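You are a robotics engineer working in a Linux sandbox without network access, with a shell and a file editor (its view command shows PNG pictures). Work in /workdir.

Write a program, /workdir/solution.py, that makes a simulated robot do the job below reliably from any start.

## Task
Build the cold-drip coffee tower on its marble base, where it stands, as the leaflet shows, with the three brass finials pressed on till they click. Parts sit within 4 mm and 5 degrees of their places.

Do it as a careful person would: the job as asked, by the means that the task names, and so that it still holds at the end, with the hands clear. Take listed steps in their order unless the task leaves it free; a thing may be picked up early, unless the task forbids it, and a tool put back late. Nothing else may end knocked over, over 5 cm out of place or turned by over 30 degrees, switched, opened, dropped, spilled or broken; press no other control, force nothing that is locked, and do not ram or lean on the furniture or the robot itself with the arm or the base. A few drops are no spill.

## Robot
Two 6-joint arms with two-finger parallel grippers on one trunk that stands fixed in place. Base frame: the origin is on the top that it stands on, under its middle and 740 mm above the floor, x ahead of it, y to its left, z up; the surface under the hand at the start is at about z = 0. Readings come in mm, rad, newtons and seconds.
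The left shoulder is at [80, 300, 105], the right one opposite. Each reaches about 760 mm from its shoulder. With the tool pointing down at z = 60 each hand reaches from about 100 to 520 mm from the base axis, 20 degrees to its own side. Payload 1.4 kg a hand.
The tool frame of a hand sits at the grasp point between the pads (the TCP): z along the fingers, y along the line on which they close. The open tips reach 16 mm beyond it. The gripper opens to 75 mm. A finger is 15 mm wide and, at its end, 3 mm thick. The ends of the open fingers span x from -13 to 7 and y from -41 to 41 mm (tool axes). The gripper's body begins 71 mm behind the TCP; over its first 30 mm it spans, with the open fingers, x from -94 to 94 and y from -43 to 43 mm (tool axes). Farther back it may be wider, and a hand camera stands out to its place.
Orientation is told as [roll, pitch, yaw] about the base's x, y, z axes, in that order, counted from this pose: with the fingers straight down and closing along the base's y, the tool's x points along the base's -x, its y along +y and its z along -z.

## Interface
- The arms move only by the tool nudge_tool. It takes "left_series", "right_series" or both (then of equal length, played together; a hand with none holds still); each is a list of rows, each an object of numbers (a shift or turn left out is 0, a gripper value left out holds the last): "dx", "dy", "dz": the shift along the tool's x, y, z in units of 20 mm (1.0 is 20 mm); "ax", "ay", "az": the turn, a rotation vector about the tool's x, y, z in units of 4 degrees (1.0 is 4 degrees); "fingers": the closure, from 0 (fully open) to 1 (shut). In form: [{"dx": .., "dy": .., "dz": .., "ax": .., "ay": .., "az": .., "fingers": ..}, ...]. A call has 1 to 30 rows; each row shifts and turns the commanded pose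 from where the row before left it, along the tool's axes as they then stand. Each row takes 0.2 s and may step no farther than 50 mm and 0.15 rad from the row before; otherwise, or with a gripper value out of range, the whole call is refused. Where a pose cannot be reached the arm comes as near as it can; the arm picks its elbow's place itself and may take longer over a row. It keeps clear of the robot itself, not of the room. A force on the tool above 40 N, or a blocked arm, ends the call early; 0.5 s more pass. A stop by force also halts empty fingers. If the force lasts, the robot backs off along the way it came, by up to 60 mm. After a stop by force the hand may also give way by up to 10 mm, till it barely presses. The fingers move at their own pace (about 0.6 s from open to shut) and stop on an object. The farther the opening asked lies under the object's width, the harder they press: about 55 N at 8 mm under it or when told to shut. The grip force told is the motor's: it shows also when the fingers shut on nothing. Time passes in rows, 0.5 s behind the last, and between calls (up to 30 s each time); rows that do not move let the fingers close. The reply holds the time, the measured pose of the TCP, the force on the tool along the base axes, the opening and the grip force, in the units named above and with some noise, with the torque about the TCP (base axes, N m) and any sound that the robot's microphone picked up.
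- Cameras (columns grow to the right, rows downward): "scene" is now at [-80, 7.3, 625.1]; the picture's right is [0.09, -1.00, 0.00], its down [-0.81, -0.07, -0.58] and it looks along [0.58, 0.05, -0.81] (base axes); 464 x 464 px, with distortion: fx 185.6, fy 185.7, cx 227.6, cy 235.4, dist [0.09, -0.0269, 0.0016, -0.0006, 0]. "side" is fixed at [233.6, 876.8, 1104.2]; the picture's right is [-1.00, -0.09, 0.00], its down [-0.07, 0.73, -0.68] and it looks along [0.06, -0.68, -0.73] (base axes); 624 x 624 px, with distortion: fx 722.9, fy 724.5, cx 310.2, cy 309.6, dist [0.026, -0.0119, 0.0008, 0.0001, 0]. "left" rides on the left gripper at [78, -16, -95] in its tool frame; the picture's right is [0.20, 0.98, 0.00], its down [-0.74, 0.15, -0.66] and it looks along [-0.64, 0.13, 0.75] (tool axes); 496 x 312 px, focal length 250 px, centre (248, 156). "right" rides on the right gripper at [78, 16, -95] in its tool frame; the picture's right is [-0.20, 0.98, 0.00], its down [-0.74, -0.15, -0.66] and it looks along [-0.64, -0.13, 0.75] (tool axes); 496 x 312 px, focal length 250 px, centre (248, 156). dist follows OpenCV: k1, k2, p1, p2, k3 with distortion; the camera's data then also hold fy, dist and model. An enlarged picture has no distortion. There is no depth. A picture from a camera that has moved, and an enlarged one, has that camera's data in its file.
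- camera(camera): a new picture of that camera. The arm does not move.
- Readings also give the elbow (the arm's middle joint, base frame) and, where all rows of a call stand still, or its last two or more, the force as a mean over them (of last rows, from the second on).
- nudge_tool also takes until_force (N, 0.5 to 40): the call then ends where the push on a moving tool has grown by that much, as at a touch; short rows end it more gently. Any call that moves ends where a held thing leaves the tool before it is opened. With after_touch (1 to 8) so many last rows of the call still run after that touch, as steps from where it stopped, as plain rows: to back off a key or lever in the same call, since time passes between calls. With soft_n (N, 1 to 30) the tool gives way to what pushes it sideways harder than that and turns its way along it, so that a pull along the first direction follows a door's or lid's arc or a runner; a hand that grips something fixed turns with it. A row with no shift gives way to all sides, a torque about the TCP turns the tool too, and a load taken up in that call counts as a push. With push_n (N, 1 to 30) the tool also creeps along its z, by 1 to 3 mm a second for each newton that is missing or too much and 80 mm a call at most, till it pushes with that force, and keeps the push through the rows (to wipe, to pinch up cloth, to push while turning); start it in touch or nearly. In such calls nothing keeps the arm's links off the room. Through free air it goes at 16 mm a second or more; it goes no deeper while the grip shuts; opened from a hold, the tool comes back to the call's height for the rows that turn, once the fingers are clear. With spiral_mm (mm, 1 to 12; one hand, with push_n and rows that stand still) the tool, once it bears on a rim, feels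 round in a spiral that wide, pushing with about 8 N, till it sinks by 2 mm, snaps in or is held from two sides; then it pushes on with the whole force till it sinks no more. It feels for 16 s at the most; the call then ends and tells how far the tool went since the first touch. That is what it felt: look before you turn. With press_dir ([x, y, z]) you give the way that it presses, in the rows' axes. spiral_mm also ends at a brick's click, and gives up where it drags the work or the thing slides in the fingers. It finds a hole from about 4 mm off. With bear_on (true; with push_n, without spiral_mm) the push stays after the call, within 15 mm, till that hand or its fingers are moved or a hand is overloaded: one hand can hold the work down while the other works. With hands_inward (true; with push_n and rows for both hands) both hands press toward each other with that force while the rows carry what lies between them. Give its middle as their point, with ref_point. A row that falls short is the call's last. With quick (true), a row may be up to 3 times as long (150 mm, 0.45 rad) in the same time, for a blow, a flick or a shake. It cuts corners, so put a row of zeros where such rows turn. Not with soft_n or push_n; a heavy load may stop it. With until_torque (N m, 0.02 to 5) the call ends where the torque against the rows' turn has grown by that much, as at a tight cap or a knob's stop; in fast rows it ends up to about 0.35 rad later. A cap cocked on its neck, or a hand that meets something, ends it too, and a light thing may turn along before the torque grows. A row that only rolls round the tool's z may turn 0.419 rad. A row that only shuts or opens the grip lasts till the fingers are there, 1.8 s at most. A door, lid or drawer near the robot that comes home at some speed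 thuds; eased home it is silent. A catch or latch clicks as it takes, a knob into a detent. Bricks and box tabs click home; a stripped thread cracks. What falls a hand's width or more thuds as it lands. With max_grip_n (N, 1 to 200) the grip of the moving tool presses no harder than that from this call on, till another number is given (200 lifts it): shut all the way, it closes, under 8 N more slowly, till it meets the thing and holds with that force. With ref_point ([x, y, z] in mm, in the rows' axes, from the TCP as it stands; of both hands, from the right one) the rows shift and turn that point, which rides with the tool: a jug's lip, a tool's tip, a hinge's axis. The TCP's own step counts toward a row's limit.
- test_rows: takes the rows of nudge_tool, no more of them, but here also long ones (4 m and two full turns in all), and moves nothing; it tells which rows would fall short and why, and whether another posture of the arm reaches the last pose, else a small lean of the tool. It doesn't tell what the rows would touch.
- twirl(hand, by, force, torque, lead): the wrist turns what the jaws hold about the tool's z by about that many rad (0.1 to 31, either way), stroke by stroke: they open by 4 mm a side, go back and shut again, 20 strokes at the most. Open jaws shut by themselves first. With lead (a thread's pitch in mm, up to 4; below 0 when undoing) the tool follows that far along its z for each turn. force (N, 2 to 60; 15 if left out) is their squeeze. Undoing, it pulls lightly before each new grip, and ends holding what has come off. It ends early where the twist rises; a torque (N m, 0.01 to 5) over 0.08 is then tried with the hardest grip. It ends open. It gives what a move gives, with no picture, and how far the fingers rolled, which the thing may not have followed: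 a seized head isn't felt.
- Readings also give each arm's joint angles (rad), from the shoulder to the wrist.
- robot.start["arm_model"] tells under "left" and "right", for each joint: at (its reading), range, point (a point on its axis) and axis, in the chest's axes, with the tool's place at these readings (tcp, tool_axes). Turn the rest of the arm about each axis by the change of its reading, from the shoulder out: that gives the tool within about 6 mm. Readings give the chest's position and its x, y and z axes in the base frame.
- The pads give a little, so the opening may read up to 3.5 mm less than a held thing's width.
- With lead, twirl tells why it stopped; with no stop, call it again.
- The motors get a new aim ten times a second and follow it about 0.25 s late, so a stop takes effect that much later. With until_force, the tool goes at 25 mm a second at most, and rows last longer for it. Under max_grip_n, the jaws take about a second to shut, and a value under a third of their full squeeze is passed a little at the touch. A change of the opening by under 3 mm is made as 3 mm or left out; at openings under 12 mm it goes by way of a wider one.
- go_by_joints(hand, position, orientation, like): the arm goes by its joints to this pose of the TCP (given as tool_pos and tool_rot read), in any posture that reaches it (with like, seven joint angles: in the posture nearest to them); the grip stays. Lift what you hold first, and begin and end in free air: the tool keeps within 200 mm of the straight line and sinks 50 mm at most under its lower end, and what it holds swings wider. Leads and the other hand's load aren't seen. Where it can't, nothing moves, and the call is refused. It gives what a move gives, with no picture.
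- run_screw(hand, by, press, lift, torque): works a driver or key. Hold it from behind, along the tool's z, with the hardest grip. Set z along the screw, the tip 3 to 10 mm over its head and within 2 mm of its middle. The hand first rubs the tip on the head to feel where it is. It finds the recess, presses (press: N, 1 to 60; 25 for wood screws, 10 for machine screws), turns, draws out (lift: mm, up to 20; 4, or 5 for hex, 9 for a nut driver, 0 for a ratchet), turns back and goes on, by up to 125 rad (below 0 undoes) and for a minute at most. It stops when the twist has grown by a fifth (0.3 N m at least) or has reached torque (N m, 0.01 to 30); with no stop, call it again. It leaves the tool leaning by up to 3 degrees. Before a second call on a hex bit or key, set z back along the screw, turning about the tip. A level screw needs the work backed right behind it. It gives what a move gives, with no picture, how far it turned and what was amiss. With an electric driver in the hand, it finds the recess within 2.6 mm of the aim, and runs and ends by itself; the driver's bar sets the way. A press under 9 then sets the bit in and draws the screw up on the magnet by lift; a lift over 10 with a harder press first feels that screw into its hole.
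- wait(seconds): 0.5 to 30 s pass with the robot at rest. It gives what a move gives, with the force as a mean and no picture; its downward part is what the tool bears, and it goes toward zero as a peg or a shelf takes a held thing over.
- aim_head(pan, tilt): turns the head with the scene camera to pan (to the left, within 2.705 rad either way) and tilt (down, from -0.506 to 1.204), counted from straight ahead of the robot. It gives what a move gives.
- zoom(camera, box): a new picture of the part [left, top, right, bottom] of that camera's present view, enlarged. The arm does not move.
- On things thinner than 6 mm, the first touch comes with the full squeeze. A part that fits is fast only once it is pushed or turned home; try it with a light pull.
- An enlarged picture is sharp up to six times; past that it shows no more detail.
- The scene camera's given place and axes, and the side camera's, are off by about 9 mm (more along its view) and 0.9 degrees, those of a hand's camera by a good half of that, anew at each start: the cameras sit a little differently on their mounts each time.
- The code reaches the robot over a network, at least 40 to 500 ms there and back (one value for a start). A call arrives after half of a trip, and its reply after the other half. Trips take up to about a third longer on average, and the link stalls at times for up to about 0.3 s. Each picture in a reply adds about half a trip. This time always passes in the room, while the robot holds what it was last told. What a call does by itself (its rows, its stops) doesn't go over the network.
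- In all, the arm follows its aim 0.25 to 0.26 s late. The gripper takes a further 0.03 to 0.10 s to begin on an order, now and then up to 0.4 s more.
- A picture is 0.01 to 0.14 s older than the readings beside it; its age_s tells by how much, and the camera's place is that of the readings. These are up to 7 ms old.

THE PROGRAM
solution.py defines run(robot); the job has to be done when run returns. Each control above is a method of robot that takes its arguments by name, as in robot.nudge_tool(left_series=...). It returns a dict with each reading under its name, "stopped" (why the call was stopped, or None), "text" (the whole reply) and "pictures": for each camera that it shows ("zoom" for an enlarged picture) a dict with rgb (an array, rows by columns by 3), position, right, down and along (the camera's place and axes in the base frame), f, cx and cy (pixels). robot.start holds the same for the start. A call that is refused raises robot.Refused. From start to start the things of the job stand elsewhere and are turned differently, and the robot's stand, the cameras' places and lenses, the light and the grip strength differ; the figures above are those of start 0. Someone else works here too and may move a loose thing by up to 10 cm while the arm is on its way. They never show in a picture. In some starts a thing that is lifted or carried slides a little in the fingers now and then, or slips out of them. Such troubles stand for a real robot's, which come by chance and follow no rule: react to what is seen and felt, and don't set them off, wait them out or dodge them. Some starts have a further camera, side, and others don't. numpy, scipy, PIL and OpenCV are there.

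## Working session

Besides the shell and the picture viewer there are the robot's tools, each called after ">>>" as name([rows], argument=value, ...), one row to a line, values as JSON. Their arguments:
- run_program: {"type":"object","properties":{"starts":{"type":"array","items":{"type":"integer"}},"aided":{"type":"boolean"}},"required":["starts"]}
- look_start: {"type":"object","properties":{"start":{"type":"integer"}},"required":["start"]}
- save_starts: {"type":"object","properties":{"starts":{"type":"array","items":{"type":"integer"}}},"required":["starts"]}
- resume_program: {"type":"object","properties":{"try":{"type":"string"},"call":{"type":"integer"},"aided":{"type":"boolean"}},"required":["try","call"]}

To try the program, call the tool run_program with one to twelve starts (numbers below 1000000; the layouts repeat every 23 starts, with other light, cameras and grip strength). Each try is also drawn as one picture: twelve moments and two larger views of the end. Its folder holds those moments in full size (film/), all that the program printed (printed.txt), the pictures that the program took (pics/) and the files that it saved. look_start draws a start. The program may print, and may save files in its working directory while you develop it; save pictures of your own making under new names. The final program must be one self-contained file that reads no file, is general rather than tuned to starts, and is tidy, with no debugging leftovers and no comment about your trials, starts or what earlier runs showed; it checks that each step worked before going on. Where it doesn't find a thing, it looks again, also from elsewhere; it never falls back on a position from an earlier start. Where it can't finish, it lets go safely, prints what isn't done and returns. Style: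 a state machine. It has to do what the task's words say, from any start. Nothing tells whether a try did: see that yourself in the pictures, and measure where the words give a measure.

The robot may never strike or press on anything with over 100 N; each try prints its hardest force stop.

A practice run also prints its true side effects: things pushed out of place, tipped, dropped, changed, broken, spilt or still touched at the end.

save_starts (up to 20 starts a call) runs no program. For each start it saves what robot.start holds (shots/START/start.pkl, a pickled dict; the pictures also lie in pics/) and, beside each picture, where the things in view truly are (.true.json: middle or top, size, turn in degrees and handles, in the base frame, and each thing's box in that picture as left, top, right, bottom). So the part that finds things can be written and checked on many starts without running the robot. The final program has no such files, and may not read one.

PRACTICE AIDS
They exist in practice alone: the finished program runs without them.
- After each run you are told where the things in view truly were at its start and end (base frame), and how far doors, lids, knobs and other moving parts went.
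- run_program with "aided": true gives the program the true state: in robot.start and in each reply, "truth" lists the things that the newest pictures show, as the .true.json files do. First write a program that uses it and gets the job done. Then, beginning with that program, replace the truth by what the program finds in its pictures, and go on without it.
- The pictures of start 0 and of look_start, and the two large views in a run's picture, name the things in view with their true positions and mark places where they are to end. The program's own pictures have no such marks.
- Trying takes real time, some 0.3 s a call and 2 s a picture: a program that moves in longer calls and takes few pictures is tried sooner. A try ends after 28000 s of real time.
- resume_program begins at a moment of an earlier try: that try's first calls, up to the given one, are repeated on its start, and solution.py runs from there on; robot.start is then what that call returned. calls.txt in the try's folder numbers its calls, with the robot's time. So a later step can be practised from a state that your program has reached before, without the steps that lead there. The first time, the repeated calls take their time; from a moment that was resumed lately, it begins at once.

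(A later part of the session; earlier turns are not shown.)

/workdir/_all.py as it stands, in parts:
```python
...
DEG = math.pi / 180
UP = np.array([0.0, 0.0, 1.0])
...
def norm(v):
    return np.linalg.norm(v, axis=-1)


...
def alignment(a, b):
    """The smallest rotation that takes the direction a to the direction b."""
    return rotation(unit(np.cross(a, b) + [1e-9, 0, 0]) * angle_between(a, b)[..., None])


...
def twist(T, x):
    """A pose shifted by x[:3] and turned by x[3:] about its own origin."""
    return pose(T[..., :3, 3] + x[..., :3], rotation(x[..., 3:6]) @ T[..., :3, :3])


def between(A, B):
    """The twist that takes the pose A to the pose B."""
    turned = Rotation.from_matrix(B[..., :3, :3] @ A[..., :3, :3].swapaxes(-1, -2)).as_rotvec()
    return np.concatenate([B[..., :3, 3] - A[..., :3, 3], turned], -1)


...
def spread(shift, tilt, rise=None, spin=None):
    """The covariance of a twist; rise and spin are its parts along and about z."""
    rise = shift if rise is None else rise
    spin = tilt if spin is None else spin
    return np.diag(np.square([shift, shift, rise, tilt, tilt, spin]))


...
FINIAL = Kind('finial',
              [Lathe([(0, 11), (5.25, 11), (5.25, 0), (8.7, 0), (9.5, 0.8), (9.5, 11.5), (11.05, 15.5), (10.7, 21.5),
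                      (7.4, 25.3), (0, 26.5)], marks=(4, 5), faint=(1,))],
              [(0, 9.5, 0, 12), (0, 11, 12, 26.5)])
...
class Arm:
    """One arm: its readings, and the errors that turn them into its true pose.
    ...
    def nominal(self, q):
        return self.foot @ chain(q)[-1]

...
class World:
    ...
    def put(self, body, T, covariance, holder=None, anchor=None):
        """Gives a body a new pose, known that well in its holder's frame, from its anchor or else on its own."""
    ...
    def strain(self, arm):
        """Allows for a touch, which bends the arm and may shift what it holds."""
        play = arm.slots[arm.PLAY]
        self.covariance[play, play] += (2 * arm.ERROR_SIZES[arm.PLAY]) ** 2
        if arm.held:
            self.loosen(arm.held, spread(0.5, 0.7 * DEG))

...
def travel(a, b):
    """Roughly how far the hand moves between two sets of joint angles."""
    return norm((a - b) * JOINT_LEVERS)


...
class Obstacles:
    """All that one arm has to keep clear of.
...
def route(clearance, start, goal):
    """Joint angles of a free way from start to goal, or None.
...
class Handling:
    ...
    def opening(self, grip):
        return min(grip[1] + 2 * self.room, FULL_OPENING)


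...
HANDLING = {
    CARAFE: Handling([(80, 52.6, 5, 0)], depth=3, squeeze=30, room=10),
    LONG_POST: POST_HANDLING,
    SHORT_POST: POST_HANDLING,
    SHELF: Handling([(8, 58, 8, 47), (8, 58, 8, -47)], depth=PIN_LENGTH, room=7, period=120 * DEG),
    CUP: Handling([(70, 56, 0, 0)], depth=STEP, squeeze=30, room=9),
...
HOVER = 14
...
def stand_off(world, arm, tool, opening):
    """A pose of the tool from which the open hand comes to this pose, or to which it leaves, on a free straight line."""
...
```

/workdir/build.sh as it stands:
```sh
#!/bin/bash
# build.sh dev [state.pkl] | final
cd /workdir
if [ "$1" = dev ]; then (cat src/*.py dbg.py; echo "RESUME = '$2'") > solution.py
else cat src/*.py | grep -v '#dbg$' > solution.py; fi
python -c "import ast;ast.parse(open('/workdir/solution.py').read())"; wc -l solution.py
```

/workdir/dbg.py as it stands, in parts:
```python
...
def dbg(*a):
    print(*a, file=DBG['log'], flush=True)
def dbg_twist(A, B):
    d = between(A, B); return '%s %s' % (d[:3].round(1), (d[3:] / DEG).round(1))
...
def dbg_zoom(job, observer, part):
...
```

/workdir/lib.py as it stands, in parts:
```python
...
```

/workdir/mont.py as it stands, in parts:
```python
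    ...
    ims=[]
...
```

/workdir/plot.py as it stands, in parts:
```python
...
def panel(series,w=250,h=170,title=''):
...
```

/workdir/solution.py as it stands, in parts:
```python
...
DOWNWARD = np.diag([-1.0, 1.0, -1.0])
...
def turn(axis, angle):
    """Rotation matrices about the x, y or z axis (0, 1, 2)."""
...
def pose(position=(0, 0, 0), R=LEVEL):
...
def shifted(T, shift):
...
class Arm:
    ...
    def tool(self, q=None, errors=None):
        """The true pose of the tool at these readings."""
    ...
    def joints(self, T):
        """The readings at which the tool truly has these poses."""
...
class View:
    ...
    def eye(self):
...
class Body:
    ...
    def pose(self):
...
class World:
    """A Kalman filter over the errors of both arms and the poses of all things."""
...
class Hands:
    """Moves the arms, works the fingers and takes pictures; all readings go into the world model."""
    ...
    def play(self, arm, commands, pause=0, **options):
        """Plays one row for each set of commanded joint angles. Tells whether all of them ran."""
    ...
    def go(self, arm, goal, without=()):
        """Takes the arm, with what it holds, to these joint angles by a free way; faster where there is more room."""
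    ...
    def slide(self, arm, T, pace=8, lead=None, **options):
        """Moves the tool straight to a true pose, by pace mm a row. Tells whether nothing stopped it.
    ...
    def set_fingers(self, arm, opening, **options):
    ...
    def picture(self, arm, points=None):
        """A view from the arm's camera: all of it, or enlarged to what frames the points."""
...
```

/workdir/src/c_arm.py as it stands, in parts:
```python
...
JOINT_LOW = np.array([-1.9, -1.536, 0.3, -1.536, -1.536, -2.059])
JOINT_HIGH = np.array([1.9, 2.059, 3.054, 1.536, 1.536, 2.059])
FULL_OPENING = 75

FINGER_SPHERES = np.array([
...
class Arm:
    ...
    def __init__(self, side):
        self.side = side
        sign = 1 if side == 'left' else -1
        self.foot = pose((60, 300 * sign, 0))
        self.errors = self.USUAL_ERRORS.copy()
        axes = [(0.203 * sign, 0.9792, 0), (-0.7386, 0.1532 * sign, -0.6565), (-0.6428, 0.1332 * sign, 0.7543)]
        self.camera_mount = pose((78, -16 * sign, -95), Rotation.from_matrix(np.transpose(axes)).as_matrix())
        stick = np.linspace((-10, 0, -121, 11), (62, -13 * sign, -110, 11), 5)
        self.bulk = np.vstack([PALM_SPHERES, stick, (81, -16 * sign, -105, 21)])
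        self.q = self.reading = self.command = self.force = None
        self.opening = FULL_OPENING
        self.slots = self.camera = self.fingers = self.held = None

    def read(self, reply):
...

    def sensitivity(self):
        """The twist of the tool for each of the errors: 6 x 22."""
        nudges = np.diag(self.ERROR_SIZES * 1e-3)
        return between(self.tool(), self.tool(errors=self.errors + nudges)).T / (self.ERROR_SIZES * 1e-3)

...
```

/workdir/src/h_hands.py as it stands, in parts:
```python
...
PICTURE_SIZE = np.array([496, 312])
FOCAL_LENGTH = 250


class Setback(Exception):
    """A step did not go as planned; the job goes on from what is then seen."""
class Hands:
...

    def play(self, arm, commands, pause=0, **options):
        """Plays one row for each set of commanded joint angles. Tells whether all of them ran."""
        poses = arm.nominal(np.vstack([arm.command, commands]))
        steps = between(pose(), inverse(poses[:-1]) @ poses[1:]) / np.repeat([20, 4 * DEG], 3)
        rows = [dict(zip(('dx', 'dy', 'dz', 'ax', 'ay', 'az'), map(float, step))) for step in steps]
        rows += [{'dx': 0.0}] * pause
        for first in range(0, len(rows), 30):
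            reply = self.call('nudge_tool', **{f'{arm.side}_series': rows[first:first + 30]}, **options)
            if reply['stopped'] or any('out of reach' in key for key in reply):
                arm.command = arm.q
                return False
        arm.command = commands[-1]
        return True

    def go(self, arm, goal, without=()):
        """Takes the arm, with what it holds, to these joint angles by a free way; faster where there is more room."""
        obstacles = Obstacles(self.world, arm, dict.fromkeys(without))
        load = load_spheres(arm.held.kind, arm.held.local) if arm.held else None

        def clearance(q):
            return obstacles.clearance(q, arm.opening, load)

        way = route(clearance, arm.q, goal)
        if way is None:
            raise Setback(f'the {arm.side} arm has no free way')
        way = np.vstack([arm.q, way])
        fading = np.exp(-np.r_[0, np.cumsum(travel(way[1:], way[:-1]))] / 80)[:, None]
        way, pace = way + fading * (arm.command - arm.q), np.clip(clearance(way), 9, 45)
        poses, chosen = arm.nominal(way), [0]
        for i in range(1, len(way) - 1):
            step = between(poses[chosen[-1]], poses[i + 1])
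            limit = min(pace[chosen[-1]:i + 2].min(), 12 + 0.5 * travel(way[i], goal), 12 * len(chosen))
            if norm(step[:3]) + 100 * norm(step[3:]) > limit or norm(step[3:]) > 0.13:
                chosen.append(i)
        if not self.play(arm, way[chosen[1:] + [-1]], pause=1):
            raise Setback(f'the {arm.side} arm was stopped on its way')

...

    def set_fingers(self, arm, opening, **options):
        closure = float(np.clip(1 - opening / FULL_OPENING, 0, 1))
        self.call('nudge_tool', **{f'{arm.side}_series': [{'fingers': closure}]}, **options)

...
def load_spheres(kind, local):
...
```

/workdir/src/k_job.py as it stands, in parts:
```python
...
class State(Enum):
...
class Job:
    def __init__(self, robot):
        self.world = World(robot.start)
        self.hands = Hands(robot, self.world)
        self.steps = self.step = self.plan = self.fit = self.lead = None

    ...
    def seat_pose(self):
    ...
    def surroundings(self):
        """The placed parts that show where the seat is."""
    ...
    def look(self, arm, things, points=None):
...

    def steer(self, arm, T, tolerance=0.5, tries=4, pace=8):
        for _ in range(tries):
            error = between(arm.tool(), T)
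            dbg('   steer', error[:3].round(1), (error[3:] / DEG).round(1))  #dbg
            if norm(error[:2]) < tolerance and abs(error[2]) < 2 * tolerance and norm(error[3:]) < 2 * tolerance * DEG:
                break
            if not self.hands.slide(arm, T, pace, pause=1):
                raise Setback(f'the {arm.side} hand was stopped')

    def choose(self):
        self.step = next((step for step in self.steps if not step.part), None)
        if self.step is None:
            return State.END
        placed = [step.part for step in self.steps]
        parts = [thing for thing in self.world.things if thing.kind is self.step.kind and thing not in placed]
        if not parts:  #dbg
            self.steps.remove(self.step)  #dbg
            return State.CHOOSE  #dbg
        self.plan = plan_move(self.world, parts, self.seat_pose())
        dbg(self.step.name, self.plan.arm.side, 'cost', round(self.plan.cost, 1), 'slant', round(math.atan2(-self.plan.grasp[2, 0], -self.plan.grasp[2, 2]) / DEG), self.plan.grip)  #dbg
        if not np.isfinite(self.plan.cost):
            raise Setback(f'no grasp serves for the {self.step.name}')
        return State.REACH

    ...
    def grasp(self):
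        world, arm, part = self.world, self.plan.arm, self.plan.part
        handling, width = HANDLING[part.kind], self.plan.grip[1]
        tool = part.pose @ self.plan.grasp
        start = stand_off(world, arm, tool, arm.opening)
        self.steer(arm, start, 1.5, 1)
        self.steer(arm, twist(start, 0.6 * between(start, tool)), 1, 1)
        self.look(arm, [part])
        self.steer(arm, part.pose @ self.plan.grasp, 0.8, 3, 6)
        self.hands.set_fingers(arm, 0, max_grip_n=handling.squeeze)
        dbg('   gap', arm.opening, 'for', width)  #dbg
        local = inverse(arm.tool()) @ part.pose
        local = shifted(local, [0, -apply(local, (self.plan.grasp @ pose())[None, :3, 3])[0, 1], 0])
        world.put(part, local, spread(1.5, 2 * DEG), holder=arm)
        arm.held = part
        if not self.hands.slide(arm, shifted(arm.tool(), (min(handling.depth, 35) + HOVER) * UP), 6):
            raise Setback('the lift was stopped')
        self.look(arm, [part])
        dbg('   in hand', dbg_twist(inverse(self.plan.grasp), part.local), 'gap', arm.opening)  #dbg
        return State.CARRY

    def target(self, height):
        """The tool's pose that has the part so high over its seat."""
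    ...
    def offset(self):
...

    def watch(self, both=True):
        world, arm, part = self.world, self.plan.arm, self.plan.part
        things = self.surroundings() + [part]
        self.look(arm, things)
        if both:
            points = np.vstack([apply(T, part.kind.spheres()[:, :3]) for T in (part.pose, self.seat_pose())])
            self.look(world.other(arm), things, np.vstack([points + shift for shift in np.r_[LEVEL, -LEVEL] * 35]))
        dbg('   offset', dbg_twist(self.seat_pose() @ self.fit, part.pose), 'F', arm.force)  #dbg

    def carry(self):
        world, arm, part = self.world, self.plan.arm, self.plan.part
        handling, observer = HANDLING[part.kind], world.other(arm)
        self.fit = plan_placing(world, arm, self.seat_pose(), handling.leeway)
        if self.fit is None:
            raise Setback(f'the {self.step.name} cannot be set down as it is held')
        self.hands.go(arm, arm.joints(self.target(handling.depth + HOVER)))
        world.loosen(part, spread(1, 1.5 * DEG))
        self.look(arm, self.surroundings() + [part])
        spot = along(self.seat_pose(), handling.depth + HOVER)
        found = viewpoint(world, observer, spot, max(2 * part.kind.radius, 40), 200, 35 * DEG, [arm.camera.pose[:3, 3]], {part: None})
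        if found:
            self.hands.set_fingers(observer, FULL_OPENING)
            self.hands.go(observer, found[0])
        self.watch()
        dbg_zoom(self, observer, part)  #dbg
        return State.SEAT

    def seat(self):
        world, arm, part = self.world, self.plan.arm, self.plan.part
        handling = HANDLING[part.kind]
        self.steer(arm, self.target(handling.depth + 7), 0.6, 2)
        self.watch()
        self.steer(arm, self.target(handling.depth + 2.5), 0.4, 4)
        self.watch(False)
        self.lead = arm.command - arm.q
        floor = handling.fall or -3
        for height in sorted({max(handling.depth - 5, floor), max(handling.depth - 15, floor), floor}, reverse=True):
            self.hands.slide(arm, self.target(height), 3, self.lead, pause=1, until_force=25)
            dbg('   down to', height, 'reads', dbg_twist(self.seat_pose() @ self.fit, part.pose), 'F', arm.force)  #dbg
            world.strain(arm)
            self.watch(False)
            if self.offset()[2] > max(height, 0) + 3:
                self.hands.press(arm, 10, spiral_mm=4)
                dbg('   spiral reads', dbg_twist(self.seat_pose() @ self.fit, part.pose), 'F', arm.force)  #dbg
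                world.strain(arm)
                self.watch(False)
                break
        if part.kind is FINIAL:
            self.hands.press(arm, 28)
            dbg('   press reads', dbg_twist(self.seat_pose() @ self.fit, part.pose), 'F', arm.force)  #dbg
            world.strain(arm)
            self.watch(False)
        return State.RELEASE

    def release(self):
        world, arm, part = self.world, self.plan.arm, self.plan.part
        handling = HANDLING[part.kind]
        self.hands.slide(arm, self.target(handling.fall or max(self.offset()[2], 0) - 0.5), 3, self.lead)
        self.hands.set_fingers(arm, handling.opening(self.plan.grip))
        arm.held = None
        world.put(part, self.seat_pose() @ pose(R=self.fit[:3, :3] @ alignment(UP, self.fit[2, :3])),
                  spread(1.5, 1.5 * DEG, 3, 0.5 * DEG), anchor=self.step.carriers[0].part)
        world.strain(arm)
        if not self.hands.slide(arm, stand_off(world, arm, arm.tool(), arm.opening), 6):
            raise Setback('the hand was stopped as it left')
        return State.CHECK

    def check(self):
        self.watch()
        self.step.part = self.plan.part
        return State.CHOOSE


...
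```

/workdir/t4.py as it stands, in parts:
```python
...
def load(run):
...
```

```bash
cd /workdir && cat > t10.py <<'EOF'
from lib import *
a=Arm('left')
log=pickle.load(open(f'runs/013_start2/log.pkl','rb'))
L=[l for l in log if l[1]=='left' and l[0] in('go','move','wait')]
for p,l in list(zip(L[:-1],L[1:]))[:40]:
    print(l[0][0],'dc',(l[2]-p[2])/DEG,'dq',(l[3]-p[3])/DEG,'e',(l[2]-l[3])/DEG,between(a.nominal(l[3]),a.nominal(l[2]))[:3].round(1),'%.1f'%(l[6]-p[6]))
EOF
python t10.py | sed 's/  */ /g'
```

```text
m dc [-0.23 1.22 0.23 -1.84 1.41 8.62] dq [-0.15 1.11 0.07 -1.61 1.39 8.38] e [-0.21 -0.04 0.33 -0.56 0.04 0.31] [ 0.2 -1.6 -0.6] 1.6
w dc [0. 0. 0. 0. 0. 0.] dq [ 0.03 -0.01 0.03 -0.26 -0.05 -0.04] e [-0.23 -0.02 0.31 -0.3 0.09 0.34] [-0.6 -1.5 -1.2] 1.3
m dc [ 0.9 -0.9 -1.48 -0.87 -0.13 -9.49] dq [ 0.56 -0.89 -0.52 -1.27 -0.1 -8.92] e [ 0.11 -0.04 -0.66 0.09 0.06 -0.23] [ 1.1 -0.2 4.7] 1.9
m dc [-0.67 -0.42 -0.12 0.12 0.24 1.97] dq [-0.23 -0.2 -0.55 0.13 0.53 1.59] e [-0.34 -0.25 -0.23 0.08 -0.23 0.15] [-1.1 -1.2 3.1] 1.2
m dc [-0.02 0.19 0.11 0.47 0.01 -0.12] dq [-0.03 -0.05 -0.01 0.23 0.03 -0.04] e [-0.32 -0.02 -0.11 0.32 -0.26 0.06] [-1.4 -0.8 -0. ] 1.2
w dc [0. 0. 0. 0. 0. 0.] dq [0. 0. 0. 0. 0. 0.] e [-0.32 -0.02 -0.11 0.32 -0.26 0.06] [-1.4 -0.8 -0. ] 1.2
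m dc [-0.42 -0.25 0.32 -0.61 -0.45 -0.43] dq [-0.42 0.02 -0.05 0.07 -0.3 -0.21] e [-0.32 -0.28 0.26 -0.36 -0.41 -0.15] [-0.7 -0.9 1. ] 0.9
m dc [ 0.99 0.43 0.91 -1.84 -0.67 5.1 ] dq [ 0.82 0.08 0.89 -1.85 -0.44 4.76] e [-0.14 0.07 0.27 -0.35 -0.64 0.19] [ 1.1 0.5 -1.4] 1.8
m dc [-0.66 0.73 0.78 1.4 0.21 -1.4 ] dq [-0.6 0.43 0.96 0.69 -0.57 -0.93] e [-0.21 0.37 0.09 0.36 0.14 -0.28] [-1.6 -1.5 -4.1] 1.1
w dc [0. 0. 0. 0. 0. 0.] dq [0.06 0.01 0.01 0. 0.16 0.04] e [-0.27 0.36 0.08 0.36 -0.02 -0.32] [-1.6 -1.5 -4. ] 1.2
m dc [ 0.35 0.35 0.41 1.08 0.09 -1.7 ] dq [ 0.18 0.45 0.29 1.25 0.21 -1.61] e [-0.1 0.26 0.2 0.19 -0.14 -0.41] [-0.8 -0.2 -3.6] 1.4
m dc [ 0.56 -1.52 0.28 1.1 1.34 -4.56] dq [ 0.31 -1.16 0.28 1.13 0.8 -4.75] e [ 0.16 -0.09 0.2 0.17 0.4 -0.22] [-1.3 0.4 -1.2] 1.6
m dc [-1.26 -0.81 -2.73 6.13 -2.25 2.48] dq [-0.85 -0.84 -2.23 5.92 -1.58 1.96] e [-0.25 -0.07 -0.29 0.38 -0.27 0.29] [-1. -0.2 1.4] 2.3
w dc [0. 0. 0. 0. 0. 0.] dq [ 0. 0.01 -0.03 0.02 0. 0. ] e [-0.25 -0.07 -0.27 0.36 -0.27 0.29] [-1. -0.2 1.3] 1.2
m dc [ 2.79 2.67 1.56 -8.35 0.23 4.45] dq [ 2.54 2.38 0.83 -7.32 -0.03 4.42] e [-0.01 0.21 0.46 -0.67 -0.01 0.32] [ 1.5 -0.5 -2.8] 2.6
m dc [ 0.57 -0.88 2.05 -1.94 -1.39 2.56] dq [ 0.59 -0.58 2.44 -2.52 -1.09 2.68] e [-0.03 -0.1 0.07 -0.1 -0.31 0.2 ] [0.3 0.8 0.4] 1.7
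m dc [ 3.01 0.24 -1.71 -0.53 -4.06 -9.57] dq [ 3.01 0.02 -1.51 -0.21 -3.91 -9.03] e [-0.03 0.12 -0.12 -0.41 -0.46 -0.34] [2. 0.1 1.3] 2.1
w dc [0. 0. 0. 0. 0. 0.] dq [ 0. 0. -0.03 0.02 0. 0. ] e [-0.03 0.12 -0.09 -0.43 -0.46 -0.34] [2. 0.1 1.2] 1.2
m dc [-0.31 0.43 1.39 -0.53 4.33 -0.7 ] dq [-0.06 0.5 0.91 -0.69 3.79 -0.92] e [-0.28 0.05 0.39 -0.28 0.08 -0.13] [-1. -2.1 -2.3] 1.8
m dc [-0.89 -0.32 -0.26 1.17 0.2 0.16] dq [-0.79 -0.09 0.11 0.62 0.33 0.08] e [-0.38 -0.18 0.02 0.27 -0.04 -0.04] [-2.3 -1.8 0.3] 1.1
m dc [-3.01 -2.85 0.82 4.16 -0.51 -6.71] dq [-2.97 -2.86 0.67 4.32 -0.19 -6.43] e [-0.42 -0.17 0.17 0.1 -0.36 -0.32] [-1.9 -1.2 -0.5] 2.5
w dc [0. 0. 0. 0. 0. 0.] dq [0. 0. 0. 0. 0. 0.] e [-0.42 -0.17 0.17 0.1 -0.36 -0.32] [-1.9 -1.2 -0.5] 1.2
m dc [-1.43 -0.47 0.33 -3.99 1.01 -0.65] dq [-1.34 -0.33 0.12 -3.37 0.96 -0.68] e [-0.51 -0.31 0.38 -0.53 -0.31 -0.28] [-1.4 -2.5 0.8] 1.6
m dc [ 0.01 0.28 -0.32 1.37 -0.73 4. ] dq [-0.16 -0.01 -0.02 0.86 -0.53 3.68] e [-0.34 -0.02 0.08 -0.02 -0.51 0.04] [-0.5 -0.7 -0.5] 1.3
m dc [ 0.73 1.47 0.52 2.07 0.32 -4.13] dq [ 0.5 1.19 0.23 2.02 0.05 -3.92] e [-0.11 0.27 0.37 0.04 -0.23 -0.17] [-0.5 0.1 -4.4] 1.8
w dc [0. 0. 0. 0. 0. 0.] dq [ 0.03 0.01 0.02 -0.02 0.02 0.02] e [-0.13 0.26 0.35 0.06 -0.25 -0.19] [-0.6 -0. -4.3] 1.2
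m dc [-0.17 -0.04 -0.67 0.27 -0.03 1.06] dq [-0.01 0.07 -0.06 0.27 0.08 0.57] e [-0.29 0.15 -0.26 0.07 -0.36 0.31] [ 0.3 -0.9 0.6] 1.2
m dc [-0.1 0.11 -0.17 0.17 0.39 1.98] dq [-0.23 0.09 -0.2 0.17 -0.05 1.99] e [-0.16 0.18 -0.24 0.06 0.07 0.29] [ 0.1 -1.3 0.3] 0.9
m dc [ 0.41 -1.16 0.37 0.46 0.5 1.72] dq [ 0.3 -0.82 0.01 0.62 0.58 1.84] e [-0.04 -0.16 0.12 -0.09 -0. 0.17] [-0.3 0. 0.4] 1.4
w dc [0. 0. 0. 0. 0. 0.] dq [-0.04 -0.01 0.01 -0.01 -0.12 -0.1 ] e [-0. -0.15 0.11 -0.09 0.11 0.27] [-0.3 0. 0.4] 1.2
m dc [ 0.37 -0.46 -4.48 -0.3 -3.15 7.95] dq [ 0.49 -0.52 -3.96 -0.3 -2.73 7.8 ] e [-0.12 -0.09 -0.41 -0.08 -0.31 0.41] [ 0.9 -0. 3.8] 2.2
m dc [-0.26 0.3 0.16 0.01 0.46 -1.04] dq [-0.22 -0.11 0.05 -0.11 0.12 -0.48] e [-0.17 0.33 -0.3 0.04 0.02 -0.14] [ 0.5 -1.8 -0.1] 1.1
m dc [-0.24 -0.36 -1.12 0.59 0.08 -1.17] dq [ 0.01 -0.03 -1.04 0.35 0.39 -0.93] e [-0.42 -0. -0.38 0.28 -0.29 -0.38] [-1.3 -2. 1.9] 1.1
w dc [0. 0. 0. 0. 0. 0.] dq [ 0.02 0.05 -0.09 0.1 0.03 -0.05] e [-0.44 -0.05 -0.29 0.18 -0.32 -0.33] [-1.3 -2. 1.9] 1.3
m dc [-0.18 0.53 0.42 0.05 -0.01 0.67] dq [-0.25 0.07 0. 0.07 -0.07 0.33] e [-0.37 0.4 0.12 0.16 -0.25 0.01] [-0.5 -1.8 -4. ] 1.1
m dc [ 0.85 0.27 1.41 0.71 1.66 -0.69] dq [ 0.49 0.65 0.88 0.99 1.41 -0.45] e [-0.01 0.02 0.65 -0.13 -0. -0.23] [-0.9 0.2 -4.4] 1.4
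m dc [-0.59 0.44 -0.4 -0.19 0.03 -0.97] dq [-0.25 0.37 0.09 -0.04 0.17 -0.93] e [-0.35 0.1 0.16 -0.28 -0.15 -0.28] [-0.4 -2.3 -1. ] 1.4
w dc [0. 0. 0. 0. 0. 0.] dq [-0.02 0.02 -0.04 0.02 -0.01 -0.01] e [-0.34 0.08 0.19 -0.3 -0.14 -0.27] [-0.4 -2.2 -1.1] 1.2
m dc [-0.51 -0.72 1.33 -1.69 5.55 2.42] dq [-0.64 -0.38 1.11 -1.47 5.14 2. ] e [-0.21 -0.25 0.41 -0.52 0.27 0.15] [-1. -1.9 0.3] 1.7
m dc [-0.14 -0.03 -0.18 0.45 -0.72 -0.39] dq [ 0.08 -0.1 0.14 0.02 -0.04 -0.02] e [-0.43 -0.18 0.09 -0.09 -0.41 -0.23] [-1.3 -1.5 0.7] 1.1
```

```bash
cd /workdir && cat > t10.py <<'EOF'
from lib import *
from plot import panel
U=[];D=[];S=[];DC=[];E=[];N=[]
a=Arm('left')
for s in (2,5,12):
    log=pickle.load(open(f'runs/013_start{s}/log.pkl','rb'))
    for side in ('left','right'):
        L=[l for l in log if l[1]==side and l[0] in('go','move','wait')]
        C=np.array([l[2] for l in L]); Q=np.array([l[3] for l in L]); mv=np.array([l[0]=='move' for l in L[1:]])
        mid=(C-Q).mean(0)
        U.append((C[1:]-Q[:-1]-mid)[mv]); D.append(np.diff(Q,axis=0)[mv]); S.append(travel(C[1:],C[:-1])[mv]); DC.append(np.diff(C,axis=0)[mv]); E.append((C-Q-mid)[:-1][mv]); N.append((C-Q-mid)[1:][mv])
U,D,DC,E,N=[np.vstack(x)/DEG for x in (U,D,DC,E,N)]; S=np.concatenate(S)
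rows=[]
for lo,hi in ((0,4),(4,8),(8,100)):
    k=(S>=lo)&(S<hi); print(lo,hi,k.sum())
    rows.append(np.hstack([panel([(U[k&(abs(U[:,j])<1.2),j],D[k&(abs(U[:,j])<1.2),j])],250,250,'j%d'%(j+1)) for j in range(6)]))
    for j in range(6):
        A=np.c_[E[k,j],np.tanh(DC[k,j]/0.3),DC[k,j]]; c=np.linalg.lstsq(A,N[k,j],rcond=None)[0]
        print('   j',j+1,c,'res %.3f'%(N[k,j]-A@c).std(),'naive %.3f'%(N[k,j]-E[k,j]).std(),'zero %.3f'%N[k,j].std())
cv2.imwrite('v/s.png',np.vstack(rows))
print(np.corrcoef(N.T))
EOF
python t10.py
```

```text
0 4 12
   j 1 [ 0.15  1.17 -2.79] res 0.072 naive 0.127 zero 0.129
   j 2 [ 0.91 -2.49  8.42] res 0.057 naive 0.129 zero 0.188
   j 3 [ 0.48 -2.27  6.98] res 0.072 naive 0.137 zero 0.132
   j 4 [ 0.39 -0.83  2.03] res 0.154 naive 0.207 zero 0.207
   j 5 [ 0.46 -1.01  1.87] res 0.115 naive 0.251 zero 0.205
   j 6 [ 0.71  0.22 -0.09] res 0.092 naive 0.125 zero 0.211
4 8 78
   j 1 [ 0.3  -0.    0.22] res 0.077 naive 0.152 zero 0.100
   j 2 [0.33 0.04 0.37] res 0.116 naive 0.225 zero 0.199
   j 3 [ 0.25 -0.05  0.31] res 0.187 naive 0.303 zero 0.209
   j 4 [0.18 0.14 0.08] res 0.208 naive 0.415 zero 0.263
   j 5 [0.22 0.13 0.14] res 0.159 naive 0.308 zero 0.218
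   j 6 [0.2  0.19 0.02] res 0.118 naive 0.311 zero 0.231
8 100 180
   j 1 [ 0.18  0.16 -0.01] res 0.104 naive 0.232 zero 0.171
   j 2 [-0.01  0.18  0.05] res 0.132 naive 0.359 zero 0.247
   j 3 [0.09 0.16 0.03] res 0.208 naive 0.351 zero 0.269
   j 4 [0.04 0.17 0.05] res 0.242 naive 0.490 zero 0.369
   j 5 [0.12 0.2  0.  ] res 0.170 naive 0.341 zero 0.252
   j 6 [0.06 0.17 0.01] res 0.145 naive 0.332 zero 0.259
[[ 1.   -0.01  0.11 -0.08  0.31  0.12]
 [-0.01  1.   -0.15  0.11 -0.04 -0.09]
 [ 0.11 -0.15  1.   -0.44  0.11 -0.04]
 [-0.08  0.11 -0.44  1.   -0.03 -0.19]
 [ 0.31 -0.04  0.11 -0.03  1.    0.02]
 [ 0.12 -0.09 -0.04 -0.19  0.02  1.  ]]
```

```bash
cd /workdir && cat > x2.py <<'EOF'
import pickle
def dbg_call(*a): pass
def run(robot):
    w=World(robot.start); h=Hands(robot,w); log=[]
    def rec(tag,a,pic=False):
        p=h.picture(a).picture if pic else None
        r=h.readings; log.append((tag,a.side,a.command.copy(),a.q.copy(),np.r_[r[a.side+'_ft_force'],r[a.side+'_ft_torque']],r['stopped'],r['time'],a.force.copy(),p,{k:v for k,v in r.items() if k!='pictures'}))
    for a in w.arms:
        h.set_fingers(a,30); h.slide(a,a.foot@pose((325,0,235),turn(1,-33*DEG)@DOWNWARD),pace=14)
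    L,a=w.arms; h.set_fingers(a,0)
    def jac(q): return between(a.nominal(q),a.nominal(q+1e-4*np.eye(6))).T/1e-4
    Rt=turn(2,25*DEG)@turn(1,-50*DEG)@DOWNWARD
    h.go(a,a.joints(pose((420,-10,230),Rt)))
    h.slide(a,pose((420,-10,70),Rt),pace=8); rec('free',a,True)
    h.slide(a,pose((420,-10,28),Rt),pace=3); rec('touch',a,True)
    q0,c0=a.q.copy(),a.command.copy(); K=np.array([80,80,80,10,10,10.])
    for F in (2,4,7,10,14,18,22,26,30,20,10,0):
        c=c0+jac(q0)[:3].T@np.array([0,0,-F])/1000/K
        ok=h.play(a,np.linspace(a.command,c,5)[1:],pause=3); rec('press%d'%F,a,F in(4,10,18,30,0))
        if not ok: print(F,{k:v for k,v in h.readings.items() if not k.startswith(('left','right_','chest','text','pict'))}); break
    h.slide(a,shifted(a.tool(),[0,0,60])); rec('free',a,True)
    pickle.dump(log,open('log.pkl','wb'))
EOF
cat src/[a-h]*.py x2.py > solution.py
```

```text
(no output)
```

>>> run_program(starts=[2,5])

```text
start 2: the program ran to its end; ended at 43 s after 24 calls; force stops 0; side effects: none; picture: runs/014_start2/film.png
truly, at the start (base frame, mm): long post middle [308.0, 142.0, 79.0], turned -90.0 degrees; short post middle [308.0, -142.0, 71.0], turned -90.0 degrees; long post middle [362.0, 142.0, 79.0], turned -90.0 degrees; short post middle [362.0, -142.0, 71.0], turned -90.0 degrees; long post middle [416.0, 142.0, 79.0], turned -90.0 degrees; short post middle [416.0, -142.0, 71.0], turned -90.0 degrees; round shelf middle [360.0, 272.0, 25.0], turned -90.0 degrees; round shelf middle [360.0, -272.0, 25.0], turned -90.0 degrees; carafe middle [508.0, 160.0, 54.0], turned -90.0 degrees; brew cup middle [508.0, 255.0, 59.0], turned -90.0 degrees; water tank middle [508.0, -160.0, 68.0], turned -90.0 degrees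; filter disc middle [501.0, 368.0, 32.0], turned -177.0 degrees; drip screen middle [508.0, -338.0, 19.0], turned -90.0 degrees; tank lid middle [546.0, -244.0, 25.0], turned 28.0 degrees; brass finial middle [206.0, 136.0, 11.0], turned -160.0 degrees; brass finial middle [231.0, 50.0, 11.0], turned -172.0 degrees
truly, at the end (base frame, mm): long post middle [308.0, 142.0, 79.0], turned -90.0 degrees; short post middle [308.0, -142.0, 71.0], turned -90.0 degrees; long post middle [362.0, 142.0, 79.0], turned -90.0 degrees; short post middle [362.0, -142.0, 71.0], turned -90.0 degrees; long post middle [416.0, 142.0, 79.0], turned -90.0 degrees; short post middle [416.0, -142.0, 71.0], turned -90.0 degrees; round shelf middle [360.0, 272.0, 25.0], turned -90.0 degrees; round shelf middle [360.0, -272.0, 25.0], turned -90.0 degrees; carafe middle [508.0, 160.0, 54.0], turned -90.0 degrees; brew cup middle [508.0, 255.0, 59.0], turned -90.0 degrees; water tank middle [508.0, -160.0, 68.0], turned -90.0 degrees; filter disc middle [501.0, 368.0, 32.0], turned -177.0 degrees; drip screen middle [508.0, -338.0, 19.0], turned -90.0 degrees; tank lid middle [546.0, -244.0, 25.0], turned 28.0 degrees; brass finial middle [206.0, 136.0, 11.0], turned -160.0 degrees; brass finial middle [231.0, 50.0, 11.0], turned -172.0 degrees
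14 {'stopped': 'stopped in row 7 (right hand): the arm was blocked (hand on something outside); the commanded pose is now the measured one', 'time': 39.4, "right joints allow a turn about the tool's z of": [1.745, -2.269], 'stops so far': 1, 'stopped in row 7 (right hand)': 'the arm was blocked (hand on something outside); the commanded pose is now the measured one'}

start 5: the program ran to its end; ended at 45 s after 24 calls; force stops 0; side effects: none; picture: runs/014_start5/film.png
truly, at the start (base frame, mm): long post middle [308.0, 142.0, 79.0], turned -90.0 degrees; short post middle [308.0, -142.0, 71.0], turned -90.0 degrees; long post middle [362.0, 142.0, 79.0], turned -90.0 degrees; short post middle [362.0, -142.0, 71.0], turned -90.0 degrees; long post middle [416.0, 142.0, 79.0], turned -90.0 degrees; short post middle [416.0, -142.0, 71.0], turned -90.0 degrees; round shelf middle [360.0, 272.0, 25.0], turned -90.0 degrees; round shelf middle [360.0, -272.0, 25.0], turned -90.0 degrees; carafe middle [508.0, 160.0, 54.0], turned -90.0 degrees; brew cup middle [508.0, 255.0, 59.0], turned -90.0 degrees; water tank middle [508.0, -160.0, 68.0], turned -90.0 degrees; filter disc middle [568.0, 378.0, 29.0], turned -139.0 degrees; drip screen middle [508.0, -338.0, 19.0], turned -90.0 degrees; tank lid middle [535.0, -248.0, 25.0], turned -159.0 degrees; brass finial middle [241.0, 85.0, 11.0], turned 52.0 degrees; brass finial middle [265.0, 3.0, 11.0], turned 169.0 degrees
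truly, at the end (base frame, mm): long post middle [308.0, 142.0, 79.0], turned -90.0 degrees; short post middle [308.0, -142.0, 71.0], turned -90.0 degrees; long post middle [362.0, 142.0, 79.0], turned -90.0 degrees; short post middle [362.0, -142.0, 71.0], turned -90.0 degrees; long post middle [416.0, 142.0, 79.0], turned -90.0 degrees; short post middle [416.0, -142.0, 71.0], turned -90.0 degrees; round shelf middle [360.0, 272.0, 25.0], turned -90.0 degrees; round shelf middle [360.0, -272.0, 25.0], turned -90.0 degrees; carafe middle [508.0, 160.0, 54.0], turned -90.0 degrees; brew cup middle [508.0, 255.0, 59.0], turned -90.0 degrees; water tank middle [508.0, -160.0, 68.0], turned -90.0 degrees; filter disc middle [568.0, 378.0, 29.0], turned -139.0 degrees; drip screen middle [508.0, -338.0, 19.0], turned -90.0 degrees; tank lid middle [535.0, -248.0, 25.0], turned -159.0 degrees; brass finial middle [241.0, 85.0, 11.0], turned 52.0 degrees; brass finial middle [265.0, 3.0, 11.0], turned 169.0 degrees
14 {'stopped': 'stopped in row 7 (right hand): the arm was blocked (hand on something outside); the commanded pose is now the measured one', 'time': 40.4, "right joints allow a turn about the tool's z of": [1.745, -2.269], 'stops so far': 1, 'stopped in row 7 (right hand)': 'the arm was blocked (hand on something outside); the commanded pose is now the measured one'}
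```

```bash
cd /workdir && cat > t9.py <<'EOF'
from lib import *
for s in (2,5):
    log=pickle.load(open(f'runs/014_start{s}/log.pkl','rb'))
    arm=Arm('right')
    def jac(q): return between(arm.nominal(q),arm.nominal(q+1e-4*np.eye(6))).T/1e-4
    for l in log:
            J=jac(l[3]); tau=J[:3].T@l[4][:3]/1000+J[3:].T@l[4][3:]
            print(s,l[0],arm.nominal(l[3])[:3,3].round(1),'q',(l[3]/DEG).round(1),'lead',((l[2]-l[3])/DEG),'W',l[4],'K',(-tau/(l[2]-l[3]+1e-9))[1:5].round(1).clip(-999,999),between(arm.nominal(l[3]),arm.nominal(l[2]))[:3].round(0))
EOF
python t9.py | sed 's/  */ /g'
```

```text
2 free [425.3 -5.7 74.4] q [ 42.4 14. 112.9 3.8 13. 11.7] lead [ 0.07 0.23 0.26 -0.33 -0.06 0.18] W [-0.4 -0.2 0.2 0.01 -0.01 0.05] K [ 22.3 -7.1 6.3 -44.4] [-1. 0. -3.]
2 touch [432. 0.7 45.9] q [ 42.4 17.4 118.3 -8.7 13. 11.6] lead [-0.02 1.06 0.62 2.49 -0.18 0.28] W [ 1. -0.9 3.1 -0.01 -0.02 0.04] K [ 77.5 112.3 12.5 81. ] [-10. -8. -19.]
2 press2 [432.6 -0.4 45.5] q [ 42.3 17.5 118.1 -8.5 13.1 11.7] lead [ 0.11 1.66 1.28 4.12 -0.44 0.22] W [-0.8 0.2 4.7 0. -0.01 0. ] K [73.6 73.4 9.7 -2. ] [-18. -14. -32.]
2 press4 [432.7 0.1 44.7] q [ 42.3 17.7 118.1 -8.7 13. 11.6] lead [ 0.1 2.15 1.83 6.17 -0.56 0.26] W [ 0.9 0.9 6.2 -0.02 -0.04 0.01] K [78. 86.4 11.7 8.8] [-27. -21. -44.]
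2 press7 [432.3 -0.1 43.7] q [ 42.3 17.7 118.2 -8.6 13.1 11.7] lead [ 0.04 3.05 2.58 8.98 -0.99 0.17] W [ 0.1 0.1 9. 0.05 -0.08 0.02] K [79.1 78.2 10.1 8.6] [-40. -32. -61.]
2 press10 [432.2 -0.1 41.8] q [ 42.3 18.1 118. -8.3 13.1 11.9] lead [ 0.05 3.72 3.63 11.46 -1.29 -0.03] W [ 0.7 -0.2 12. 0.07 -0.1 -0.01] K [86.6 74.8 10.7 14.3] [-54. -44. -75.]
2 press14 [438. 3.3 49.8] q [ 42.3 17.8 118.2 -10.8 13.5 11.7] lead [0. 0. 0. 0. 0. 0.] W [ 0. -0.4 1.1 0.02 0.01 -0.02] K [ 999. 999. 999. -999.] [0. 0. 0.]
2 free [434.2 0.1 96.5] q [ 42.2 13.2 110.4 4.4 13.2 11.7] lead [-0.01 -1.13 0.05 -1.7 0.24 -0. ] W [-0.1 -0.1 -0.9 0. -0.02 -0.01] K [ 20.3 -435.8 5.2 -1. ] [ 4. 3. 14.]
5 free [425.3 -6. 75.6] q [ 42.3 13.7 113.3 3.4 12.9 11.7] lead [-0.01 0.12 0.46 -0.61 -0.13 0.06] W [ 0.2 -0.2 -0.2 -0.04 0. -0.05] K [-57.2 -12.4 5.2 45.4] [-0. 0. -2.]
5 touch [426.7 -5. 36.9] q [ 42.3 17.7 118.3 -6.5 13. 11.8] lead [ 0.01 0.65 0.76 -0.03 -0.21 0.02] W [ 0. 0.1 1.7 -0.01 -0.03 0.02] K [ 69.1 50. -490.2 5.2] [ -4. -3. -10.]
5 press2 [427.2 -4.7 36.3] q [ 42.3 17.8 118.7 -7.4 13. 11.7] lead [ 0.02 1.23 0.91 2.63 -0.42 0.05] W [ 0.3 0.8 3.1 0.01 -0.03 0.04] K [68.8 89.5 14.3 -6.6] [-12. -9. -22.]
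5 press4 [427.3 -4.6 35.8] q [ 42.3 17.9 118.7 -7.4 13.1 11.8] lead [-0.01 1.78 1.44 4.49 -0.74 -0.05] W [-0.7 1. 5. 0.02 -0.04 0.03] K [74.4 77. 11. -9.8] [-21. -16. -34.]
5 press7 [427.8 -5.1 34.9] q [ 42.2 18.1 118.5 -7.2 13. 11.6] lead [ 0.1 2.56 2.42 6.94 -0.94 0.16] W [-0.2 -0.1 7.4 0.02 -0.07 -0.03] K [75.8 64.4 9.8 10.6] [-34. -26. -51.]
5 press10 [427.4 -5.6 33.7] q [ 42.3 18.2 118.5 -7.1 13.2 11.8] lead [ 0.05 3.42 3.18 9.55 -1.45 -0.01] W [-0.1 0. 10.8 -0.01 -0.07 -0.03] K [81.9 72. 10.3 9.9] [-47. -37. -65.]
5 press14 [433.8 -0.9 41.4] q [ 42.3 18.1 118.4 -9.3 13.5 11.9] lead [0. 0. 0. 0. 0. 0.] W [ 0.4 -0.5 0.1 0. -0.02 0. ] K [ 999. 999. 999. -999.] [0. 0. 0.]
5 free [429.4 -5.6 88.6] q [ 42.1 13.3 110.6 6.3 13.2 11.6] lead [ 0.07 -1.03 0.16 -2.2 0.28 0.23] W [ 0.7 -0.6 0. 0. -0.02 -0.01] K [ -0.9 16.3 -1. -33.6] [ 5. 4. 13.]
```

```bash
cd /workdir
python - <<'EOF'
p='src/h_hands.py'; s=open(p).read()
a=s.index('    def go(self'); b=s.index('    def set_fingers(')
s=s[:a]+'''    def follow(self, arm, way, push=0, learn=0.5):
        """Plays one row for each set of joint angles, with the command ahead by as much as the soft joints trail.

        They trail by their friction, by the sag under a load, which is learnt from where they come to rest, and
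        by what it takes to push down with a force of push.
        """
        onward = way[-1] - np.vstack([arm.q, way])[max(-len(way) - 1, -3)]
        lead = arm.sag + FRICTION_LAG * np.tanh(onward / (0.15 * DEG)) + push * arm.lead_per_newton(way[-1])
        share = np.minimum(np.arange(1, len(way) + 1) / min(len(way), 4), 1)[:, None]
        commands = way + share * lead + (1 - share) * (arm.command - arm.q)
        done = self.play(arm, np.clip(commands, JOINT_LOW + 0.004, JOINT_HIGH - 0.004))
        arm.sag = np.clip(arm.sag + done * learn * (way[-1] - arm.q), -MOST_SAG, MOST_SAG)
        return done

    def go(self, arm, goal, without=()):
        """Takes the arm, with what it holds, to these joint angles by a free way; faster where there is more room."""
        obstacles = Obstacles(self.world, arm, dict.fromkeys(without))
        load = load_spheres(arm.held.kind, arm.held.local) if arm.held else None

        def clearance(q):
            return obstacles.clearance(q, arm.opening, load)

        way = route(clearance, arm.q, goal)
        if way is None:
            raise Setback(f'the {arm.side} arm has no free way')
        way = np.vstack([arm.q, way])
        poses, pace, chosen = arm.nominal(way), np.clip(clearance(way), 9, 45), [0]
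        for i in range(1, len(way) - 1):
            step = between(poses[chosen[-1]], poses[i + 1])
            limit = min(pace[chosen[-1]:i + 2].min(), 12 + 0.5 * travel(way[i], goal), 12 * len(chosen))
            if norm(step[:3]) + 100 * norm(step[3:]) > limit or norm(step[3:]) > 0.12:
                chosen.append(i)
        if not self.follow(arm, way[chosen[1:] + [-1]]):
            raise Setback(f'the {arm.side} arm was stopped on its way')

    def slide(self, arm, T, pace=8, **options):
        """Moves the tool straight to a true pose, by pace mm a row. Tells whether nothing stopped it."""
        step = between(arm.tool(), T)
        count = max(1, math.ceil(norm(step[:3]) / pace), math.ceil(norm(step[3:]) / 0.05))
        return self.follow(arm, arm.joints(twist(arm.tool(), np.linspace(0, 1, count + 1)[1:, None] * step)), **options)

    def steer(self, arm, T, tolerance, tries=3, pace=8):
        """Slides the tool to a pose, and again for as long as it is off by more than the tolerance."""
        for _ in range(tries):
            error = between(arm.tool(), T)
            dbg('   steer', error[:3].round(1), (error[3:] / DEG).round(1))  #dbg
            if max(norm(error[:2]), abs(error[2]) / 2, norm(error[3:]) / (2 * DEG)) < tolerance:
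                break
            if not self.slide(arm, T, pace):
                raise Setback(f'the {arm.side} hand was stopped')

'''+s[b:]
s=s.replace("def play(self, arm, commands, pause=0, **options):","def play(self, arm, commands, pause=1, **options):")
s=s.replace('''FOCAL_LENGTH = 250
''','''FOCAL_LENGTH = 250
FRICTION_LAG = np.array([0.14, 0.2, 0.17, 0.2, 0.18, 0.2]) * DEG
MOST_SAG = np.array([1.5, 2, 2, 4, 4, 3]) * DEG
''')
open(p,'w').write(s)

p='src/c_arm.py'; s=open(p).read()
s=s.replace('''FULL_OPENING = 75
''','''JOINT_STIFFNESS = np.array([80, 80, 80, 10, 10, 10]) * 1000
FULL_OPENING = 75
''')
s=s.replace('''        self.opening = FULL_OPENING
''','''        self.opening, self.sag = FULL_OPENING, np.zeros(6)
''')
s=s.replace('''    def sensitivity(self):''','''    def lead_per_newton(self, q):
        """How far the command has to run ahead of the soft joints for the tool to push straight down with 1 N."""
        return (self.nominal(q)[2, 3] - self.nominal(q + 1e-4 * np.eye(6))[:, 2, 3]) / 1e-4 / JOINT_STIFFNESS

    def sensitivity(self):''')
open(p,'w').write(s)

p='src/k_job.py'; s=open(p).read()
a=s.index('    def steer(self'); b=s.index('    def choose(')
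s=s[:a]+s[b:]
s=s.replace('''        self.steer(arm, start, 1.5, 1)
        self.steer(arm, twist(start, 0.6 * between(start, tool)), 1, 1)
        self.look(arm, [part])
        self.steer(arm, part.pose @ self.plan.grasp, 0.8, 3, 6)
''','''        self.hands.steer(arm, start, 3, 2)
        self.hands.steer(arm, twist(start, 0.6 * between(start, tool)), 1, 1)
        self.look(arm, [part])
        self.hands.steer(arm, part.pose @ self.plan.grasp, 1, 3, 6)
        self.empty_sag = arm.sag
''')
s=s.replace('''        if not self.hands.slide(arm, shifted(arm.tool(), (min(handling.depth, 35) + HOVER) * UP), 6):
            raise Setback('the lift was stopped')
''','''        self.hands.steer(arm, shifted(arm.tool(), (min(handling.depth, 35) + HOVER) * UP), 2.5, 3, 6)
''')
s=s.replace("self.plan = self.fit = self.lead = None","self.plan = self.fit = self.empty_sag = None")
s=s.replace('''        self.watch()
        dbg_zoom(self, observer, part)  #dbg
''','''        dbg_zoom(self, observer, part)  #dbg
        self.watch(own=False)
''')
s=s.replace('''    def watch(self, both=True):
        world, arm, part = self.world, self.plan.arm, self.plan.part
        things = self.surroundings() + [part]
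        self.look(arm, things)
        if both:''','''    def watch(self, own=True):
        world, arm, part = self.world, self.plan.arm, self.plan.part
        things = self.surroundings() + [part]
        if own:
            self.look(arm, things)
        if True:''')
a=s.index('    def seat(self'); b=s.index('    def check(')
s=s[:a]+'''    def seat(self):
        world, arm, part = self.world, self.plan.arm, self.plan.part
        handling = HANDLING[part.kind]
        self.hands.steer(arm, self.target(handling.depth + 6), 1, 2)
        self.watch()
        self.hands.steer(arm, self.target(handling.depth + 3), 0.6, 4)
        free_sag, stalls = arm.sag, 0
        for _ in range(20):
            height = self.offset()[2]
            if height < handling.fall + 0.8 or stalls > 6 or stalls > 1 and height < handling.fall + 2.5:
                break
            aim = max(height - (5 if height > handling.depth - 4 or stalls else 12), handling.fall or -3)
            self.hands.slide(arm, self.target(aim), 3, learn=0)
            stalls = stalls + 1 if height - self.offset()[2] < 1.5 else 0
            dbg('   down to %.1f' % aim, 'reads', dbg_twist(self.seat_pose() @ self.fit, part.pose), 'F', arm.force, 'stalls', stalls)  #dbg
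            if stalls and stalls % 2 == 0:
                world.strain(arm)
                self.watch()
            aside = arm.joints(self.target(self.offset()[2])) - arm.q
            arm.sag = arm.sag + aside if stalls else (arm.sag + free_sag) / 2 + 0.4 * aside
        if self.offset()[2] > max(handling.depth / 2, 3):
            raise Setback(f'the {self.step.name} does not go into its place')
        if part.kind is FINIAL:
            for force in (3, 6, 9, 12):
                self.hands.slide(arm, self.target(self.offset()[2]), push=force, learn=0)
                dbg('   press', force, 'reads', dbg_twist(self.seat_pose() @ self.fit, part.pose), 'F', arm.force)  #dbg
            self.hands.slide(arm, self.target(self.offset()[2]), learn=0)
        return State.RELEASE

    def release(self):
        world, arm, part = self.world, self.plan.arm, self.plan.part
        handling = HANDLING[part.kind]
        arm.sag = self.empty_sag
        self.hands.slide(arm, self.target(self.offset()[2] - 1), learn=0)
        self.hands.set_fingers(arm, handling.opening(self.plan.grip))
        arm.held = None
        world.put(part, self.seat_pose() @ pose(R=self.fit[:3, :3] @ alignment(UP, self.fit[2, :3])),
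                  spread(1.5, 1.5 * DEG, 3, 0.5 * DEG), anchor=self.step.carriers[0].part)
        world.strain(arm)
        if not self.hands.slide(arm, stand_off(world, arm, arm.tool(), arm.opening), 6):
            raise Setback('the hand was stopped as it left')
        return State.CHECK

'''+s[b:]
open(p,'w').write(s)
EOF
./build.sh dev
```

```text
1553 solution.py
```

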